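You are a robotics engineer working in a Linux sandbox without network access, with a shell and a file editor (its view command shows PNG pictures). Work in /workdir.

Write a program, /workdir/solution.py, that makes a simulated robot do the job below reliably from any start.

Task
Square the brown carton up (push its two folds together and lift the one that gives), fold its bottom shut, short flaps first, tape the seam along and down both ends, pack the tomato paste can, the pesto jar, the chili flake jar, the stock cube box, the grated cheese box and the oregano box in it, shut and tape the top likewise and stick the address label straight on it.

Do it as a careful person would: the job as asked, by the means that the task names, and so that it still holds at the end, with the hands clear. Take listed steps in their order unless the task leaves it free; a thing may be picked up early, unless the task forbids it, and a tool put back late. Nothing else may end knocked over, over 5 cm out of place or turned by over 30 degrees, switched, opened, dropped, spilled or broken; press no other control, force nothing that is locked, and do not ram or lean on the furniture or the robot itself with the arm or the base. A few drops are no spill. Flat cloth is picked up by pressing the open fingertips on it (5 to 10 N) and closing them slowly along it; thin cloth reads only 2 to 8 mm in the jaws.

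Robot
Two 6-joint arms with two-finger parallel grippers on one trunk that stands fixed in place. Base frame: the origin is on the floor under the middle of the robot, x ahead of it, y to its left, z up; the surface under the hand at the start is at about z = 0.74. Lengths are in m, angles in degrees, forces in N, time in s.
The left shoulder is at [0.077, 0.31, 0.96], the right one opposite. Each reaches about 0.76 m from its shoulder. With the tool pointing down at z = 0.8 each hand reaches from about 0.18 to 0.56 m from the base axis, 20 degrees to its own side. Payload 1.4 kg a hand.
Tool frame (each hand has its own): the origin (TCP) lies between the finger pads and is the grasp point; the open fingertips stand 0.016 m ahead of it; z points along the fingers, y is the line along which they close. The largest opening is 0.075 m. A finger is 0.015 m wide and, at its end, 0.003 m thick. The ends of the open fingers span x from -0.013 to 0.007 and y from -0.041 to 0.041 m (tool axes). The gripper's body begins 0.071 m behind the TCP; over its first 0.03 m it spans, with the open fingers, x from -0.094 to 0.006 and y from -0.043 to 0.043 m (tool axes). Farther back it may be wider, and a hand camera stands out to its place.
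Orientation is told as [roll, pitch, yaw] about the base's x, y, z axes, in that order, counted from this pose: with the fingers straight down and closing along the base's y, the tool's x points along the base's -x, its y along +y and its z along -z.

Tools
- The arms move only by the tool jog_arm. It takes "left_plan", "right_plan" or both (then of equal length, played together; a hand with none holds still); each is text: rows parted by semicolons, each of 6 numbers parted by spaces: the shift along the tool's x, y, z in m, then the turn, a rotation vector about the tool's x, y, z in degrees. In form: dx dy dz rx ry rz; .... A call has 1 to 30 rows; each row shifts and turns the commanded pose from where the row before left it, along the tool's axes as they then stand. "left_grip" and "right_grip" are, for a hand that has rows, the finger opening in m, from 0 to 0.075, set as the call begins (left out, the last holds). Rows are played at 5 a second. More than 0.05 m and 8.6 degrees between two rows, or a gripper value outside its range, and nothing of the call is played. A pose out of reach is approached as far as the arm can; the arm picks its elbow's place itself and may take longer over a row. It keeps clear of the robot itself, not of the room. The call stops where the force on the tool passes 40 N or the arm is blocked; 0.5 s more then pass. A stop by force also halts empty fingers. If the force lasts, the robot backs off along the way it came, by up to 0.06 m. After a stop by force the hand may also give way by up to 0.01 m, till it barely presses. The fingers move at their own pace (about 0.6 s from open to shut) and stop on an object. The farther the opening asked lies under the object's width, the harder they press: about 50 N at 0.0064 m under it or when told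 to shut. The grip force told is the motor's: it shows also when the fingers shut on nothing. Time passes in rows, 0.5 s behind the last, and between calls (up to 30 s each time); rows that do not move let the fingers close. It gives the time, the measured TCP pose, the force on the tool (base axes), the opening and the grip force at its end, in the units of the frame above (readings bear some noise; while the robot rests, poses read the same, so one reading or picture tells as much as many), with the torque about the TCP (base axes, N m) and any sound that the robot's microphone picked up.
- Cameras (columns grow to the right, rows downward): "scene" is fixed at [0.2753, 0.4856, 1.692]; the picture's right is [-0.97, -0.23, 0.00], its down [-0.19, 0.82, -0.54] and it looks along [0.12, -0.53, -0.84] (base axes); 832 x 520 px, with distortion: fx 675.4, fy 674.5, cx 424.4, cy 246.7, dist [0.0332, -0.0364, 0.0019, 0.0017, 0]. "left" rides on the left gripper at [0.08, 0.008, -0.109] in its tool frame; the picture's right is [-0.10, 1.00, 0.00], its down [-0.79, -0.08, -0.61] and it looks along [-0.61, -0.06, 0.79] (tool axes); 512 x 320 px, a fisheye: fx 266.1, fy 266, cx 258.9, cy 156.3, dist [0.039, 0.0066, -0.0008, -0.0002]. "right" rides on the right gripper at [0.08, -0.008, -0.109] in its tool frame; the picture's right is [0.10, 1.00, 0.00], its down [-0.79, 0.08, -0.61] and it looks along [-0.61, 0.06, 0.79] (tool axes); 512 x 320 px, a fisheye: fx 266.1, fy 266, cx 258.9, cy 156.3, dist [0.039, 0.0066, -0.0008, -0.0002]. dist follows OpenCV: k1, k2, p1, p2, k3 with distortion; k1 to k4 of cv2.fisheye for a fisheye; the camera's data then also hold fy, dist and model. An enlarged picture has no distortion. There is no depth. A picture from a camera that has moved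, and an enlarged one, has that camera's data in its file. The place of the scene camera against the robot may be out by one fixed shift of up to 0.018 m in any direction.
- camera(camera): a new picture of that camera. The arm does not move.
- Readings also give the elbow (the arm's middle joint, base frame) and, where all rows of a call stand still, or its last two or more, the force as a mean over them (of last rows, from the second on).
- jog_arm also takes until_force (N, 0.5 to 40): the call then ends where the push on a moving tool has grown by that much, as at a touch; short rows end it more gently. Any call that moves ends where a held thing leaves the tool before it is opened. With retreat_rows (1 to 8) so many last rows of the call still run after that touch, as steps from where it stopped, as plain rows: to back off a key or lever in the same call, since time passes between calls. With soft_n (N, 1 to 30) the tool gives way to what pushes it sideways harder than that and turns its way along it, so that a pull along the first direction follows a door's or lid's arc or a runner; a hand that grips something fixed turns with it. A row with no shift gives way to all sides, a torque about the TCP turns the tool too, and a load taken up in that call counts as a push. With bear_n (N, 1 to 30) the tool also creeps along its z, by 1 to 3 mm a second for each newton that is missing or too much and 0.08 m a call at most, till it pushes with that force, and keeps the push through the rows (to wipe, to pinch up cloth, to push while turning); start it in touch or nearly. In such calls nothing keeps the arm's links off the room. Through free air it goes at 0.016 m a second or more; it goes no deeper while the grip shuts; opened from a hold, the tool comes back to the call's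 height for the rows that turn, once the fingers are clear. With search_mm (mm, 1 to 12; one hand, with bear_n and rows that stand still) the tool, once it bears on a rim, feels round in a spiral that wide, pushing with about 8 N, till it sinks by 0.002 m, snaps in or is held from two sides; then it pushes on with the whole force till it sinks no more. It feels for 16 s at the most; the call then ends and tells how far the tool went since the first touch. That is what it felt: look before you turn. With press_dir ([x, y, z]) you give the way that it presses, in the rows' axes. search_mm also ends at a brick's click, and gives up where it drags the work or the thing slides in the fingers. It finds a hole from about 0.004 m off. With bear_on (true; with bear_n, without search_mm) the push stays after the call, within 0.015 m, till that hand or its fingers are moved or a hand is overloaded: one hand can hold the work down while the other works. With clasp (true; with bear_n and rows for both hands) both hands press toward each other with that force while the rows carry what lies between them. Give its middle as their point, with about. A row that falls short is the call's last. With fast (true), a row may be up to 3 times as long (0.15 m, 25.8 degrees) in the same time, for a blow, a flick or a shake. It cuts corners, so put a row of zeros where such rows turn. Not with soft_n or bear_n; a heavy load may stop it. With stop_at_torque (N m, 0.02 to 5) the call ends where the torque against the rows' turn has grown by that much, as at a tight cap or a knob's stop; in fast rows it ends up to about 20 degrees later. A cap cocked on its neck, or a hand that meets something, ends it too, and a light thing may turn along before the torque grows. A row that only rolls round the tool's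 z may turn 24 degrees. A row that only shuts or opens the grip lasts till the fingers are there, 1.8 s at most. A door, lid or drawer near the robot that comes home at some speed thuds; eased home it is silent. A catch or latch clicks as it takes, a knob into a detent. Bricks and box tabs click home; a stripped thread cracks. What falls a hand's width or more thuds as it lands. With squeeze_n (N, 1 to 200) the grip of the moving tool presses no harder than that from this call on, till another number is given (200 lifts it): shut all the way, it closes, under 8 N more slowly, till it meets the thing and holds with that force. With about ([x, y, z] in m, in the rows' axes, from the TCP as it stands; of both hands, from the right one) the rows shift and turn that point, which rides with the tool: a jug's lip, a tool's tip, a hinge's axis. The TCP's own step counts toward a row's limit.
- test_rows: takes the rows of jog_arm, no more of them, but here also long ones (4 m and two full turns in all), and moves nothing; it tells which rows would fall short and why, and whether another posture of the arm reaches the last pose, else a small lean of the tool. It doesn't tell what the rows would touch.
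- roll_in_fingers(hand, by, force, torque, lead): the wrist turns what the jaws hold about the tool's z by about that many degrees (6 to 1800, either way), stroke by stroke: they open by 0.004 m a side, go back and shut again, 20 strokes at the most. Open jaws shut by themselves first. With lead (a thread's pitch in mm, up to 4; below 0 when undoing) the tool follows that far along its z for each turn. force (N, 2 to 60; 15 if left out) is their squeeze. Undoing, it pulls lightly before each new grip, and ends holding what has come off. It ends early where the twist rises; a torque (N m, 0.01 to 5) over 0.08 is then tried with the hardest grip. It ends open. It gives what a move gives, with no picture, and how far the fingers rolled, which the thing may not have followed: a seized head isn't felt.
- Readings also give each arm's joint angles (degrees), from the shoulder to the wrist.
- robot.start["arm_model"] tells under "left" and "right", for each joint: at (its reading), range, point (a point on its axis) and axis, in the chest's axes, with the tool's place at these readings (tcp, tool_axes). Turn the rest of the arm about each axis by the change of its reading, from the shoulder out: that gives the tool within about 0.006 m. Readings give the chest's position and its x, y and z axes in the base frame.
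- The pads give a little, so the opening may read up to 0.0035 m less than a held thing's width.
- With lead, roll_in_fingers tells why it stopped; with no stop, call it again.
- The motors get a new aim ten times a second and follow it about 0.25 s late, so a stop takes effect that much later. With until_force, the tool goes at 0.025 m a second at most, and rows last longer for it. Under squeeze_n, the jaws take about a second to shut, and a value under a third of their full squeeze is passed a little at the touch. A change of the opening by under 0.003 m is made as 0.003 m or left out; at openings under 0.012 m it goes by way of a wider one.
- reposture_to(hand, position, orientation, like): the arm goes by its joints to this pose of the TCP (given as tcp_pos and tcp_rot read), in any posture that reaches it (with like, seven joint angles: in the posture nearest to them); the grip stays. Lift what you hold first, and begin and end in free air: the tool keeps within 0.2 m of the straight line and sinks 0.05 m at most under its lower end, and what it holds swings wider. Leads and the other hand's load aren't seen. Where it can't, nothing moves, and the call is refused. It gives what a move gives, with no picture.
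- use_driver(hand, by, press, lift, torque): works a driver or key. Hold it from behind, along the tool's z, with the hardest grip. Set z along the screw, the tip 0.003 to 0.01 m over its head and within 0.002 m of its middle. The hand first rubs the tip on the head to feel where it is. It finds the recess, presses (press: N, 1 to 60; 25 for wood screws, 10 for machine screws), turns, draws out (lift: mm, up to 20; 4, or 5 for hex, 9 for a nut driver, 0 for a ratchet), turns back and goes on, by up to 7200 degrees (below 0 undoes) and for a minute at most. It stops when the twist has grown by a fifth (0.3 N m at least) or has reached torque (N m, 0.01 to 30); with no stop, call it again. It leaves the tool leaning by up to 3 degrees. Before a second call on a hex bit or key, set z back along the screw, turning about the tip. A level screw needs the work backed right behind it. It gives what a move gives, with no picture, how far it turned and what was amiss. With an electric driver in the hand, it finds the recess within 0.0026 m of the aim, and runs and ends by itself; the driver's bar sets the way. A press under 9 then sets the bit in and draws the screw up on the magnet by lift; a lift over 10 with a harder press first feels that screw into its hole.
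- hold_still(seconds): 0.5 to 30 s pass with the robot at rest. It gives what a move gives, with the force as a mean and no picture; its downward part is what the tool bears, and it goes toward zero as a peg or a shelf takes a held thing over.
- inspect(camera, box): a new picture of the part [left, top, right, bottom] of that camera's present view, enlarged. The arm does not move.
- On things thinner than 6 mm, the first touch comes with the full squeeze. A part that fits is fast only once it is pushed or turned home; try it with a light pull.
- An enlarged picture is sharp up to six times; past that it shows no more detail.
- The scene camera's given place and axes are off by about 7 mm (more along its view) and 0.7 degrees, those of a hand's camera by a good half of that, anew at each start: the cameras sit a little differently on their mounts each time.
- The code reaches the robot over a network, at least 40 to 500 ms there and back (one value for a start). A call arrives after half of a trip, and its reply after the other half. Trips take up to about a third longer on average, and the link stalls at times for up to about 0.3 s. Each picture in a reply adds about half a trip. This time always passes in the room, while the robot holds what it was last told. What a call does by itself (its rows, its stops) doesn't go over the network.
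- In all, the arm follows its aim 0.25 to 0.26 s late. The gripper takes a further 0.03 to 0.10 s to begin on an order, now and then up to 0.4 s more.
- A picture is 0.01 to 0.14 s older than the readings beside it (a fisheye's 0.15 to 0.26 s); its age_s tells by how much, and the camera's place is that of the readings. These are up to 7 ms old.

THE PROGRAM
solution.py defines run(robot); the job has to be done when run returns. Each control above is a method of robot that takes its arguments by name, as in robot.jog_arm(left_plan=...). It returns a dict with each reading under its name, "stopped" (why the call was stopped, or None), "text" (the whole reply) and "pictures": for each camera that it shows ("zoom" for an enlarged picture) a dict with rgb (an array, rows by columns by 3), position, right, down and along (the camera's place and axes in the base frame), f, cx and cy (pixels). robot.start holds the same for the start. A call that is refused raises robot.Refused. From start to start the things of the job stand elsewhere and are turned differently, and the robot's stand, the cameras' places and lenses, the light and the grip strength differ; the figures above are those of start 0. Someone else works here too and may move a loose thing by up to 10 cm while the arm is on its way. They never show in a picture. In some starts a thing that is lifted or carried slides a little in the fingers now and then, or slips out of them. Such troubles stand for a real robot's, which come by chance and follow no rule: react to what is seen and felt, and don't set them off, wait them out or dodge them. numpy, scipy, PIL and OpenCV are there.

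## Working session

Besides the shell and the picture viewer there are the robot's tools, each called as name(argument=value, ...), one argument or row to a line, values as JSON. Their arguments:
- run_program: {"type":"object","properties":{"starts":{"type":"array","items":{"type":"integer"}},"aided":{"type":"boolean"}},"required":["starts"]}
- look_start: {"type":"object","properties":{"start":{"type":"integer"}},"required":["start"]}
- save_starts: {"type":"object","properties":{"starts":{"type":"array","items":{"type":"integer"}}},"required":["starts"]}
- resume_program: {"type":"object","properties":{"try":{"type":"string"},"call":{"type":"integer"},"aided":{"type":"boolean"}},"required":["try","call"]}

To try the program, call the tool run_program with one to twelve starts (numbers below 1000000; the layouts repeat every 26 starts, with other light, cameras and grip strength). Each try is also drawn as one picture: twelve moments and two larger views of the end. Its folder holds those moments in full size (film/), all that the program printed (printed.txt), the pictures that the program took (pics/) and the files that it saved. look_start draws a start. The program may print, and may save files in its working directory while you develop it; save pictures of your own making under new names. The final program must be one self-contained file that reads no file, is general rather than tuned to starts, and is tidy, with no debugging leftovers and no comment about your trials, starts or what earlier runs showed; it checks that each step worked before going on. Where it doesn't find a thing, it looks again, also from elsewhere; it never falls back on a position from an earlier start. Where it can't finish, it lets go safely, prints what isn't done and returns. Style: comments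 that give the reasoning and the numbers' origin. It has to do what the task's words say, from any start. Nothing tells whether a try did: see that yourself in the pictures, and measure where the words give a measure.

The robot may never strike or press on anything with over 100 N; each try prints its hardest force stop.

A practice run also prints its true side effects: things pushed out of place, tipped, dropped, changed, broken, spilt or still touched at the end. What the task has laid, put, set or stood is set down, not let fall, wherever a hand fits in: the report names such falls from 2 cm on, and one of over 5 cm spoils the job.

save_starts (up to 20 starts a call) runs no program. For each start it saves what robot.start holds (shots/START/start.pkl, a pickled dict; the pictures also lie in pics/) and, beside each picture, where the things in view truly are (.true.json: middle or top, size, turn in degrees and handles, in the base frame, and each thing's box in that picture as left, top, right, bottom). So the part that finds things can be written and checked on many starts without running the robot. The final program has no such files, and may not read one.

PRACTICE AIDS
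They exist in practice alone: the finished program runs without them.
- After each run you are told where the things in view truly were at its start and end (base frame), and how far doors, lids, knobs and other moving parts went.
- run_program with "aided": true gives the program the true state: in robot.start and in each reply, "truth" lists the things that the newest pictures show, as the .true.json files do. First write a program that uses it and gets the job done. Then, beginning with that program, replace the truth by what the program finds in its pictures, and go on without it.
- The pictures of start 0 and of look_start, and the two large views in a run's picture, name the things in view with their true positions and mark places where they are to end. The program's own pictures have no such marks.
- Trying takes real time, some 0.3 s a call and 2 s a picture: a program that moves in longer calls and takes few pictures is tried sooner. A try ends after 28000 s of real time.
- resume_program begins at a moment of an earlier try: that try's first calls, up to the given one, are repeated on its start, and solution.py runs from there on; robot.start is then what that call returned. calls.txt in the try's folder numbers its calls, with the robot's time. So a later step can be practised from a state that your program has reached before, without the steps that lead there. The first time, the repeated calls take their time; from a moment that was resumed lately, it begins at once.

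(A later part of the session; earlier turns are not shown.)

```bash
cd /workdir && wc -l src/*.py exp/*.py && cat src/kin.py src/body.py
```

```text
    86 src/body.py
   260 src/bot.py
    81 src/cam.py
    82 src/fit.py
   268 src/job.py
   171 src/kin.py
   104 src/plan.py
   161 src/see.py
    85 src/shape.py
   161 exp/base0.py
    84 exp/dev1.py
    13 exp/e1.py
    13 exp/e10.py
    20 exp/e11.py
    25 exp/e12.py
    19 exp/e13.py
    17 exp/e14.py
    15 exp/e15.py
     5 exp/e16.py
    28 exp/e17.py
    18 exp/e2.py
    19 exp/e3.py
    12 exp/e4.py
    22 exp/e5.py
    26 exp/e6.py
    39 exp/e7.py
    11 exp/e8.py
    13 exp/e9.py
    10 exp/f1.py
     8 exp/f10.py
    20 exp/f2.py
    12 exp/f3.py
    18 exp/f4.py
    11 exp/f5.py
    10 exp/f6.py
     4 exp/f7.py
    11 exp/f8.py
     4 exp/f9.py
    95 exp/g0.py
   174 exp/g1.py
   171 exp/g2.py
    23 exp/s1.py
    79 exp/steps0.py
  2508 total
import itertools
import math
import numpy as np
import cv2
from scipy.spatial.transform import Rotation
from scipy.optimize import least_squares, minimize
from scipy.spatial.distance import cdist

X, Y, Z = np.eye(3)
DOWN = np.diag([-1.0, 1.0, -1.0])      # tool axes with the fingers straight down
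HANDS = ('left', 'right')
LEFT, RIGHT = HANDS
SIDE = {LEFT: 1.0, RIGHT: -1.0}
OTHER = {LEFT: RIGHT, RIGHT: LEFT}


def vec(*a):
    return np.array(a, float)


def unit(v):
    v = np.asarray(v, float)
    return v / np.linalg.norm(v, axis=-1, keepdims=True)


def rot(axis, deg):
    return from_rotvec(unit(axis) * deg)


def rotvec(R):
    return np.degrees(cv2.Rodrigues(np.ascontiguousarray(R))[0][:, 0])


def from_rotvec(v):
    return cv2.Rodrigues(np.radians(np.asarray(v, float)))[0]


def wrap(deg, period=360.0):
    return (deg + period / 2) % period - period / 2


def pose(p, R=None):
    T = np.eye(4)
    T[:3, 3] = p
    if R is not None:
        T[:3, :3] = R
    return T


def inv(T):
    return pose(-T[:3, :3].T @ T[:3, 3], T[:3, :3].T)


def apply(T, p):
    return np.asarray(p, float) @ T[:3, :3].T + T[:3, 3]


def shifted(T, d):
    return pose(T[:3, 3] + np.asarray(d, float), T[:3, :3])


def turned(T, axis, deg, about):
    R = rot(axis, deg)
    return pose(R @ (T[:3, 3] - about) + about, R @ T[:3, :3])


def axes(z, x=None, y=None):
    """Tool axes from the finger direction z and, roughly, the tool's x or y."""
    z = unit(z)
    if x is None:
        x = np.cross(y, z)
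    x = unit(x - z * np.dot(x, z))
    return np.column_stack([x, np.cross(z, x), z])


def rpy_to_axes(rpy):
    return Rotation.from_euler('xyz', rpy, degrees=True).as_matrix() @ DOWN


def axes_to_rpy(R):
    return Rotation.from_matrix(R @ DOWN.T).as_euler('xyz', degrees=True)


def blend(A, B, s):
    return pose(A[:3, 3] + s * (B[:3, 3] - A[:3, 3]),
                A[:3, :3] @ from_rotvec(s * rotvec(A[:3, :3].T @ B[:3, :3])))


# Arm geometry: robot.start["arm_model"] unwound to the readings (0, 0, 90, 0, 90, 0), base frame.
Q_ZERO = vec(0, 0, 90, 0, 90, 0)
Q_LOW = vec(-148, -88, 2, -88, 2, -118)
Q_HIGH = vec(173, 118, 175, 88, 178, 118)
UPPER_ARM, FOREARM, FOREARM_BEND = 0.264, math.hypot(0.245, 0.06), math.atan2(0.06, 0.245)
WRIST_LINK = 0.074
WRIST_IN_TOOL = vec(-0.044, 0, -0.1664)


def joint_lines(hand):
    s = SIDE[hand]
    y = 0.3 * s
    points = np.array([[0.06, y, 0.919], [0.08, y, 0.96], [0.08, y, 1.224], [0.325, y, 1.284],
                       [0.399, y, 1.284], [0.399, y, 1.284]])
    return points, np.array([-s * Z, Y, Y, Y, s * Z, -s * X])


def link_frames(hand, q):
    """How each of the six links has moved from the zero posture, and the tool's pose."""
    points, dirs = joint_lines(hand)
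    T, frames = np.eye(4), []
    for p, a, dq in zip(points, dirs, np.asarray(q, float) - Q_ZERO):
        R = from_rotvec(a * dq)
        T = T @ pose(p - R @ p, R)
        frames.append(T)
    return frames, T @ pose([0.5654, 0.3 * SIDE[hand], 1.24], np.column_stack([-Z, Y, X]))


def forward(hand, q):
    return link_frames(hand, q)[1]


def inverse(hand, T):
    """Joint angles (elbow up) that put the tool at T, limits not applied; too far bends the elbow backward."""
    s = SIDE[hand]
    w = apply(T, WRIST_IN_TOOL) - [0.06, 0.3 * s, 0.96]
    heading = math.atan2(w[1], w[0])
    c, n = math.cos(heading), math.sin(heading)
    R = np.array([[c, n, 0], [-n, c, 0], [0, 0, 1]]) @ T[:3, :3]
    yaw = math.asin(max(-1.0, min(1.0, R[1, 2])))
    pitch = math.atan2(-R[2, 2], R[0, 2])
    a = math.hypot(w[0], w[1]) - 0.02 - WRIST_LINK * math.cos(pitch)
    b = w[2] + WRIST_LINK * math.sin(pitch)
    cos_elbow = (a * a + b * b - UPPER_ARM ** 2 - FOREARM ** 2) / (2 * UPPER_ARM * FOREARM)
    elbow = math.acos(max(cos_elbow, -1.0)) if cos_elbow <= 1 else -math.sqrt(2 * (cos_elbow - 1))
    lean = math.atan2(a, b) - math.atan2(FOREARM * math.sin(elbow), UPPER_ARM + FOREARM * math.cos(elbow))
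    elbow += FOREARM_BEND
    up = vec(math.sin(pitch), 0, math.cos(pitch))
    roll = math.atan2(R[:, 1] @ up, -R[:, 0] @ up)
    return np.degrees([-s * heading, lean, elbow, wrap(pitch - lean - elbow + math.pi / 2, 2 * math.pi),
                       math.pi / 2 + s * yaw, -s * roll])


def joint_margin(q):
    """Degrees left to the nearest joint limit; each 2 mm that the arm can still stretch count as one."""
    bend = math.radians(q[2]) - FOREARM_BEND
    stretch = math.copysign((UPPER_ARM + FOREARM) * (1 - math.cos(bend / 2)), bend)
    return min((q - Q_LOW).min(), (Q_HIGH - q).min(), 500 * stretch - 1)


def joint_axes(hand, frames):
    """A point on each joint's axis and its direction, for links that stand at frames."""
    points, dirs = joint_lines(hand)
    F = np.array(frames)
    return np.einsum('nij,nj->ni', F[:, :3, :3], points) + F[:, :3, 3], np.einsum('nij,nj->ni', F[:, :3, :3], dirs)


def jacobian(hand, q, point):
    """Rows: speed of a point that rides with the tool, then the tool's turning speed, per joint (rad)."""
    points, dirs = joint_axes(hand, link_frames(hand, q)[0])
    return np.vstack([np.cross(dirs, point - points).T, dirs.T])


def weight_torques(hand, q):
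    """Torque of the arm's own weight about each joint (N m), from rough link masses."""
    frames = link_frames(hand, q)[0]
    points, dirs = joint_axes(hand, frames)
    y = 0.3 * SIDE[hand]
    masses = vec(0, 1.4, 1.0, 0.45, 0.4, 0.7)
    centres = ([0, y, 0], [0.08, y, 1.09], [0.2, y, 1.275], [0.385, y, 1.3], [0.41, y, 1.284], [0.47, y, 1.275])
    moments = np.array([m * apply(F, c) for m, F, c in zip(masses, frames, centres)])
    levers = np.cumsum(moments[::-1], 0)[::-1] - np.cumsum(masses[::-1])[::-1, None] * points
    return -9.81 * (dirs[:, 0] * levers[:, 1] - dirs[:, 1] * levers[:, 0])


OPEN = 0.075
TIP = vec(0.001, 0, 0.016)          # middle of the fingertips' end edge, tool frame


def finger_balls():
    """One finger as small balls (x, y outward from its pad, z, radius), measured on enlarged pictures."""
    balls = []
    for z in (0.0145, 0.008, 0.0, -0.008, -0.016, -0.024, -0.032, -0.04, -0.048):
        rear = np.interp(-z, (-0.016, 0.015, 0.03, 0.042), (-0.005, -0.04, -0.06, -0.095))
        thick = np.interp(-z, (-0.016, 0.045), (0.003, 0.024))
        for x in np.linspace(0.007, rear, int((0.007 - rear) / 0.009) + 2):
            radius = thick * np.interp(x, (rear, 0.007), (0.6, 1)) / 2
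            balls.append((np.clip(x, rear + radius, 0.007 - radius), radius, z, radius))
    return np.array(balls)


FINGER = finger_balls()
# Rail plate, motor, the camera's stalk and the camera (tool frame).
PALM = np.array([(x, y, -0.067, 0.013) for x in np.linspace(-0.083, -0.005, 6) for y in np.linspace(-0.03, 0.03, 5)]
                + [(-0.044, 0, z, 0.032) for z in np.arange(-0.1, -0.17, -0.015)]
                + [(x, 0, -0.125, 0.007) for x in np.arange(-0.005, 0.07, 0.01)]
                + [(0.08, 0, -0.115, 0.019)])
# Link number, place in the zero posture (y from the arm's plane) and radius; last the wrist motor's flat end.
LINKS = np.array([(1, 0.08, 0, 1.05, 0.05), (1, 0.08, 0, 1.14, 0.05), (2, 0.08, 0, 1.224, 0.055), (2, 0.14, 0, 1.28, 0.045),
                  (2, 0.2, 0, 1.284, 0.042), (2, 0.26, 0, 1.284, 0.042), (3, 0.325, 0, 1.284, 0.048), (3, 0.36, 0, 1.32, 0.035),
                  (4, 0.399, 0, 1.284, 0.036), (3, 0.399, 0, 1.325, 0.032), (3, 0.399, 0, 1.345, 0.032)]
                 + [(3, *(rot(Z, a) @ vec(0.021, 0, 0) + (0.399, 0, 1.365)), 0.012) for a in range(0, 360, 45)])


def hand_balls(gap):
    fingers = [FINGER * [1, s, 1, 1] + [0, s * gap / 2, 0, 0] for s in (-1, 1)]
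    return np.vstack(fingers + [PALM])


def arm_balls(hand, T, gap, load=None):
    """The arm with its tool at T as balls in the base frame; load is what it holds, in the tool frame."""
    frames = np.array(link_frames(hand, inverse(hand, T))[0])[LINKS[:, 0].astype(int)]
    places = np.einsum('nij,nj->ni', frames[:, :3, :3], LINKS[:, 1:4] + 0.3 * SIDE[hand] * Y) + frames[:, :3, 3]
    links = np.column_stack([places, LINKS[:, 4]])
    riding = hand_balls(gap) if load is None else np.vstack([hand_balls(gap), load])
    return np.vstack([links, carried(riding, T)])


def box(centre, size, yaw=0.0):
    return pose(centre, rot(Z, yaw)), np.asarray(size, float) / 2


def gaps(balls, solids):
    """Distance of each ball (columns) from each solid (rows); negative where they overlap.

    A solid is (pose, half sizes): a box, or with no second size a cylinder about its z.
    """
    frames, half = np.array([T for T, _ in solids]), np.array([h for _, h in solids])
    d = np.abs((balls[None, :, :3] - frames[:, None, :3, 3]) @ frames[:, :3, :3])
    turned_ones = half[:, 1] == 0
    d[turned_ones, :, 0] = np.hypot(d[turned_ones, :, 0], d[turned_ones, :, 1])
    d[turned_ones, :, 1] = -1
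    d -= half[:, None]
    return np.linalg.norm(np.maximum(d, 0), axis=2) + np.minimum(d.max(2), 0) - balls[:, 3]


def distances(balls, solids):
    return gaps(balls, solids).min(0)


def clearance(balls, solids):
    return gaps(balls, solids).min()


def skin(solid):
    """A solid's upright sides as balls without size."""
    T, half = solid
    ring = np.array([rot(Z, a)[:2, 0] for a in range(0, 360, 15)])
    ring = ring * half[0] if half[1] == 0 else ring / np.abs(ring).max(1, keepdims=True) * half[:2]
    return np.array([(*apply(T, (*p, z)), 0.0) for p in ring for z in (-half[2], 0, half[2])])


def carried(balls, T):
    return np.column_stack([apply(T, balls[:, :3]), balls[:, 3]])


def apart(a, b):
    """Least distance between two sets of balls."""
    return (cdist(a[:, :3], b[:, :3]) - a[:, 3:] - b[:, 3]).min()
```

```bash
cd /workdir && cat src/bot.py src/plan.py
```

```text
class Trouble(Exception):
    """A step did not work out; the message says what was seen or felt."""


STIFFNESS = vec(400, 400, 400, 12, 12, 12)      # N m per rad, command against reading
FLEX = vec(0, 0.05, 0.03, 0.5, 0.5, 0.3)        # degrees per N m, reading against the true joint
GIVE = np.degrees(1 / STIFFNESS) + FLEX
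# What calibration may find: six joint offsets (degrees), then shift (m) and turn (degrees) of the
# shoulder and of the camera on the hand.  Means and spreads come from pictures of known things.
ERROR_MEAN = vec(0, 0, 0, 0, 0, 0, 0.006, 0.002, -0.003, 0, -0.9, 0, 0, 0, 0, 0, 0, 0)
ERROR_SPREAD = vec(0.8, 0.8, 0.8, 2, 2, 2, 0.003, 0.003, 0.002, 0.4, 0.4, 0.1, 0.004, 0.004, 0.004, 0.4, 0.4, 0.4)
NO_FORCE = np.zeros(3)


def small_pose(x):
    return pose(x[:3], from_rotvec(x[3:6]))


def read_pose(reply, hand):
    return pose(reply[hand + '_tcp_pos'], rpy_to_axes(reply[hand + '_tcp_rot']))


class Key:
    """A true tool pose, with the force the tool is to exert there at the point `at` (tool frame)."""

    def __init__(self, T, force=NO_FORCE, at=TIP):
        self.T, self.force, self.at = T, np.asarray(force, float), np.asarray(at, float)

    def towards(self, other, s):
        """The way to another key, on which the point `at` goes straight."""
        R = blend(self.T, other.T, s)[:3, :3]
        point = (1 - s) * apply(self.T, other.at) + s * apply(other.T, other.at)
        return Key(pose(point - R @ other.at, R), self.force + s * (other.force - self.force), other.at)


class Arm:
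    """Turns motor readings into true poses and wished poses into motor commands."""

    def __init__(self, hand, start):
        self.hand, self.error = hand, ERROR_MEAN.copy()
        self.mount = inv(read_pose(start, hand)) @ View(start['pictures'][hand]).T
        self.q = self.aim = inverse(hand, read_pose(start, hand))
        self.gap = self.grip = OPEN
        self.load, self.weight = None, None     # what it holds: balls, and (newtons, place), tool frame
        self.goal = Key(self.tool())

    def shoulder(self, error):
        at = vec(0.06, 0.3 * SIDE[self.hand], 0.92)
        return pose(at) @ small_pose(error[6:12]) @ pose(-at)

    def bent(self):
        """The readings plus what the links yield to their weight and to the load the motors hold."""
        return self.q + FLEX * (weight_torques(self.hand, self.q) + STIFFNESS * np.radians(self.q - self.aim))

    def tool(self, q=None, error=None):
        error = self.error if error is None else error
        return self.shoulder(error) @ forward(self.hand, (self.bent() if q is None else q) + error[:6])

    def camera(self, q=None, error=None):
        error = self.error if error is None else error
        return self.tool(q, error) @ self.mount @ small_pose(error[12:])

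    def command(self, key):
        """Motor angles for a key: the soft joints are aimed beyond it by what the forces bend them."""
        q = inverse(self.hand, inv(self.shoulder(self.error)) @ key.T)
        torque = jacobian(self.hand, q, apply(key.T, key.at))[:3].T @ key.force
        if self.weight:
            torque += self.weight[0] * jacobian(self.hand, q, apply(key.T, self.weight[1]))[2]
        return q - self.error[:6] - FLEX * weight_torques(self.hand, q) + GIVE * torque

    def margin(self, key):
        return joint_margin(self.command(key if isinstance(key, Key) else Key(key)))

    def miss(self, key=None):
        """Where the tool's point is, counted from where the key wants it."""
        key = key or self.goal
        return apply(self.tool(), key.at) - apply(key.T, key.at)

    def balls(self, T=None, gap=None):
        return arm_balls(self.hand, self.goal.T if T is None else T, self.gap if gap is None else gap, self.load)


class Bot:
    """Both arms: moves given as true poses, and pictures with their true cameras."""

    def __init__(self, robot):
        self.robot, self.reply = robot, robot.start
        self.arms = {h: Arm(h, robot.start) for h in HANDS}
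        self.scene_error = np.zeros(6)

    def call(self, name, **arguments):
        reply = getattr(self.robot, name)(**arguments)
        if 'left_tcp_pos' in reply:
            self.reply = reply
            for hand, arm in self.arms.items():
                arm.q, arm.gap = inverse(hand, read_pose(reply, hand)), reply[hand + '_finger_gap']
        return reply

    def picture(self, camera, reply=None):
        view = View((reply or self.call('camera', camera=camera))['pictures'][camera])
        view.hand = camera if camera in HANDS else None
        if view.hand:
            view.q = self.arms[camera].bent()
            view.T = self.arms[camera].camera()
        else:
            view.told = view.T
            view.T = view.told @ small_pose(self.scene_error)
        view.hide(np.vstack([arm.balls(arm.tool()) for arm in self.arms.values()]))
        return view

    def play(self, aims, grips=None, **options):
        """Send motor angles, one set a row; returns why the arms stopped, or None."""
        for hand, grip in (grips or {}).items():
            self.arms[hand].grip = grip
            options[hand + '_grip'] = grip
        for first in range(0, max(map(len, aims.values())), 30):
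            for hand, rows in aims.items():
                poses = [forward(hand, q) for q in [self.arms[hand].aim] + rows[first:first + 30]]
                steps = [inv(a) @ b for a, b in zip(poses, poses[1:])]
                options[hand + '_plan'] = ';'.join('%.6f %.6f %.6f %.4f %.4f %.4f' % (*D[:3, 3], *rotvec(D[:3, :3]))
                                                   for D in steps)
            stopped = self.call('jog_arm', **options)['stopped']
            for hand, rows in aims.items():
                arm = self.arms[hand]
                arm.aim = arm.q if stopped else rows[first:first + 30][-1]
                if stopped:
                    arm.goal = Key(arm.tool())
            if stopped:
                return stopped
        return None

    def follow(self, aims, grips=None, step=0.045, turn=8.0, rest=0, **options):
        """Go through motor angles by the joints, in as many rows as step (m) and turn (degrees) ask."""
        count = max(map(len, aims.values()))
        ways = {h: [self.arms[h].aim] + q + [q[-1]] * (count - len(q)) for h, q in aims.items()}
        rows = {h: [] for h in ways}
        for i in range(count):
            n = 1
            while True:
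                parts = {h: np.linspace(w[i], w[i + 1], n + 1) for h, w in ways.items()}
                worst = max(stride(forward(h, a), forward(h, b), step, turn)
                            for h, p in parts.items() for a, b in zip(p, p[1:]))
                if worst <= 1:
                    break
                n = max(n + 1, int(n * worst))
            for h in rows:
                rows[h] += list(parts[h][1:])
        return self.play({h: r + r[-1:] * rest for h, r in rows.items()}, grips, **options)

    def move(self, paths, grips=None, step=0.02, turn=6.0, rest=0, **options):
        """Go straight from key to key, both hands in step; raises Trouble if they are stopped."""
        count = max(map(len, paths.values()))
        keys = {h: [self.arms[h].goal] + [k if isinstance(k, Key) else Key(k) for k in p + p[-1:] * (count - len(p))]
                for h, p in paths.items()}
        aims = {h: [] for h in keys}
        for i in range(count):
            n = math.ceil(max(max(stride(k[i].T, k[i + 1].T, step, turn),
                                  np.linalg.norm(k[i + 1].force - k[i].force) / 4, 1) for k in keys.values()) - 1e-6)
            for h, k in keys.items():
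                for j in range(n):
                    key = k[i].towards(k[i + 1], (j + 1) / n)
                    if self.arms[h].margin(key) < 0.2:
                        raise Trouble('the %s hand cannot reach %s' % (h, np.round(key.T[:3, 3], 2)))
                    aims[h].append(self.arms[h].command(key))
        for h, k in keys.items():
            self.arms[h].goal = k[-1]
        stopped = self.follow(aims, grips, rest=rest, **options)
        if stopped:
            raise Trouble(stopped)

    def steer(self, paths, limit=0.025, report=None):
        """Go key by key, and aim each beyond its place by what the ones before were missed.

        A newton more than reckoned bends a wrist by up to 5 mm at the fingertip; this takes it out again.
        """
        trims = {h: np.zeros(3) for h in paths}
        for keys in zip(*paths.values()):
            self.move({h: [Key(shifted(k.T, trims[h]), k.force, k.at)] for h, k in zip(paths, keys)})
            for hand, key in zip(paths, keys):
                trim = trims[hand] - 0.8 * self.arms[hand].miss(key)
                trims[hand] = trim * min(1.0, limit / (np.linalg.norm(trim) + 1e-9))
            if report:
                report([mm(self.arms[h].miss(k)) for h, k in zip(paths, keys)])

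    def travel(self, goals, obstacles, grips=None, room=0.025, rest=0):
        """Go by the joints to far poses, round the obstacles and the other arm."""
        ways = {h: self.route(h, T, obstacles, room, (grips or {}).get(h)) for h, T in goals.items()}
        if len(goals) == 2 and not (all(ways.values()) and self.pass_each_other(ways)):
            for hand in sorted(goals, key=lambda h: ways[h] is None):
                self.travel({hand: goals[hand]}, obstacles, grips and {h: grips[h] for h in grips if h == hand}, room, rest)
            return
        for hand, way in ways.items():
            if way is None:
                raise Trouble('no free way for the %s hand to %s' % (hand, np.round(goals[hand][:3, 3], 2)))
        for hand, T in goals.items():
            self.arms[hand].goal = Key(T)
        stopped = self.follow({h: [self.arms[h].command(Key(T)) for T in w[1:]] for h, w in ways.items()}, grips, rest=rest)
        if stopped:
            raise Trouble(stopped)

    def pass_each_other(self, ways):
        count = max(map(len, ways.values()))
        padded = {h: w + w[-1:] * (count - len(w)) for h, w in ways.items()}
        for i in range(count - 1):
            legs = [[self.arms[h].balls(T) for T in joint_leg(h, w[i], w[i + 1], 12)] for h, w in padded.items()]
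            if min(apart(a, b) for a, b in zip(*legs)) < 0.02:
                return False
        return True

    def route(self, hand, goal, obstacles, room, grip=None):
        """Poses to pass through, or None.  Near its ends a way may be as tight as those ends are."""
        arm, other = self.arms[hand], self.arms[OTHER[hand]].balls()
        start, gap = arm.goal.T, max(arm.gap, grip or 0)
        if arm.margin(goal) < 0.5:
            return None

        def free(T):
            balls = arm.balls(T, gap)
            return min(clearance(balls, obstacles), apart(balls, other))

        ends = [(T[:3, 3], free(T)) for T in (start, goal)]

        def open_leg(A, B):
            return all(free(T) >= min([room] + [c - 0.002 + 0.15 * np.linalg.norm(T[:3, 3] - p) for p, c in ends])
                       for T in joint_leg(hand, A, B))

        rng = np.random.default_rng(0)
        trees = [[start]], [[goal]]
        for attempt in range(700):
            near, far = trees[attempt % 2], trees[1 - attempt % 2]
            if attempt:
                way = near[rng.integers(len(near))] if attempt > 120 else near[0]
                T = way[-1]
                shift = rng.normal(size=3) * 0.05 + rng.uniform(0, 0.12) * Z - rng.uniform(0, 0.06) * T[:3, 2]
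                T = pose(T[:3, 3] + shift, from_rotvec(rng.normal(size=3) * 10 - rng.uniform(0, 20) * Y) @ T[:3, :3])
                if len(way) > 3 or arm.margin(T) < 3 or free(T) < room or not open_leg(way[-1], T):
                    continue
                near.append(way + [T])
            here = inverse(hand, near[-1][-1])
            for way in sorted(far, key=lambda w: len(w) * 30 + np.abs(inverse(hand, w[-1]) - here).max())[:5]:
                if open_leg(near[-1][-1], way[-1]):
                    return (near[-1] + way[::-1])[::1 - 2 * (attempt % 2)]
        return None

    def wait(self, seconds):
        self.call('hold_still', seconds=seconds)


def stride(A, B, step, turn):
    """How many rows of that size lie between two poses."""
    D = inv(A) @ B
    return max(np.linalg.norm(D[:3, 3]) / step, np.linalg.norm(rotvec(D[:3, :3])) / turn)


def joint_leg(hand, A, B, count=None):
    qa, qb = inverse(hand, A), inverse(hand, B)
    count = count or int(max(np.abs(qb - qa) / vec(2.5, 2.5, 2.5, 4, 4, 8))) + 2
    return [forward(hand, q) for q in np.linspace(qa, qb, count)]


class Touch:
    """One moment of a fingertip's push: where, which way, the force, and how the things stand then."""

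    def __init__(self, point, push, force, boxes, turn=np.eye(3)):
        self.point, self.push, self.force = np.asarray(point, float), unit(push), np.asarray(force, float)
        self.boxes, self.turn, self.avoid = boxes, turn, None


TIP_CORNERS = vec([0.007, 0.003, 0.016], [0.007, -0.003, 0.016], [-0.005, 0.003, 0.016], [-0.005, -0.003, 0.016])
ORIENTATIONS = Rotation.random(12000, random_state=0).as_matrix()


def key_at(point, R, at, force=NO_FORCE):
    return Key(pose(point - R @ at, R), force, at)


def fingertip_keys(arm, touches, obstacles, follow=(0.0,), slant=(0, 90), near=0.012):
    """Keys for the shut fingertips along the touches, and how good they are (1 is ample, under 0 fails).

    The hand may turn by a share (one of `follow`) of what the touched thing turns.  Of all orientations
    the one is taken that keeps farthest from joint limits, obstacles and the rest of the touched thing.
    """
    probes = [touches[i] for i in sorted(set(np.rint(np.linspace(0, len(touches) - 1, 6)).astype(int)))]
    hand = hand_balls(0.0)
    away = np.linalg.norm(hand[:, :3] - TIP, axis=1)

    def keys(R, share, some):
        frames = [from_rotvec(share * rotvec(t.turn)) @ R for t in some]
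        at = TIP_CORNERS[np.argmax(TIP_CORNERS @ sum(F.T @ t.push for F, t in zip(frames, some)))]
        return [key_at(t.point, F, at, t.force) for F, t in zip(frames, some)]

    def merit(R, share, floor):
        way, worst = keys(R, share, probes), 2.0
        for key, touch in zip(way, probes):
            angle = math.degrees(math.acos(min(1.0, key.T[:3, 2] @ touch.push)))
            worst = min(worst, joint_margin(inverse(arm.hand, key.T)) / 14, 1 + (angle - slant[0]) / 10, 1 + (slant[1] - angle) / 20)
            if worst <= floor:
                return worst
        for key, touch in zip(way, probes):
            balls = arm.balls(key.T, 0.0)
            # The hand has to fit in a cone that stands on the contact, with a fifth of the distance to spare.
            spare = distances(balls[len(LINKS):][:len(hand)], touch.boxes)[away > near] / np.minimum(away[away > near], 0.1)
            worst = min(worst, spare.min() / 0.2, (clearance(balls, obstacles) - 0.004) / 0.02, arm.margin(key) / 10,
                        clearance(balls[:len(LINKS)], touch.boxes) / 0.03,
                        2.0 if touch.avoid is None else (apart(balls, touch.avoid) - 0.012) / 0.02)
            if worst <= floor:
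                return worst
        return worst

    return search_orientation(merit, follow, lambda R, share: keys(R, share, touches),
                              ORIENTATIONS[ORIENTATIONS[:, :, 2] @ probes[len(probes) // 2].push > 0.1])


def search_orientation(merit, variants, result, candidates):
    """The best of the candidates and variants by merit(R, variant, floor), then bettered by small steps."""
    best = (-1.0, candidates[0], variants[0])
    for i, R in enumerate(candidates):
        variant = variants[i % len(variants)]
        value = merit(R, variant, best[0])
        if value > best[0]:
            best = (value, R, variant)
    rng = np.random.default_rng(0)
    for spread in np.linspace(10, 1.5, 120):
        R, variant = from_rotvec(rng.normal(size=3) * spread) @ best[1], best[2]
        value = merit(R, variant, best[0])
        if value > best[0]:
            best = (value, R, variant)
    return result(*best[1:]), best[0]


def eased(key, shift=NO_FORCE):
    """The key without its force, and shifted."""
    return Key(shifted(key.T, shift), NO_FORCE, key.at)


def crowding(balls, solids):
    """Grows steeply as the balls near any of the solids: by 1 for each that they touch."""
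    return np.exp(-np.maximum(gaps(balls, solids).min(1), -0.03) / 0.006).sum()


def strain(arm, T):
    """Likewise for the joint limits."""
    return 2 * math.exp(-max(arm.margin(T), -30) / 4)


def least(cost, limits):
    """The step within the limits (either way) that costs least."""
    limits = np.asarray(limits, float)
    return limits * minimize(lambda u: math.log(cost(u * limits) + 0.01 * (1 + u @ u)), np.zeros(len(limits)), method='L-BFGS-B',
                             bounds=[(-1, 1)] * len(limits), options={'maxiter': 8, 'eps': 0.02}).x


def way_up(arm, T, gap, load, solids, rise):
    """Poses from T upward, 0.02 m apart, each swerving and turning a little to where there is most room."""
    way = [T]
    while way[-1][2, 3] < T[2, 3] + rise:
        def step(x):
            return pose(way[-1][:3, 3] + (x[0], x[1], 0.02), from_rotvec(x[2:]) @ way[-1][:3, :3])

        way.append(step(least(lambda x: crowding(arm_balls(arm.hand, step(x), gap, load), solids) + strain(arm, step(x)),
                              (0.01, 0.01, 6, 6, 6))))
    return way
```

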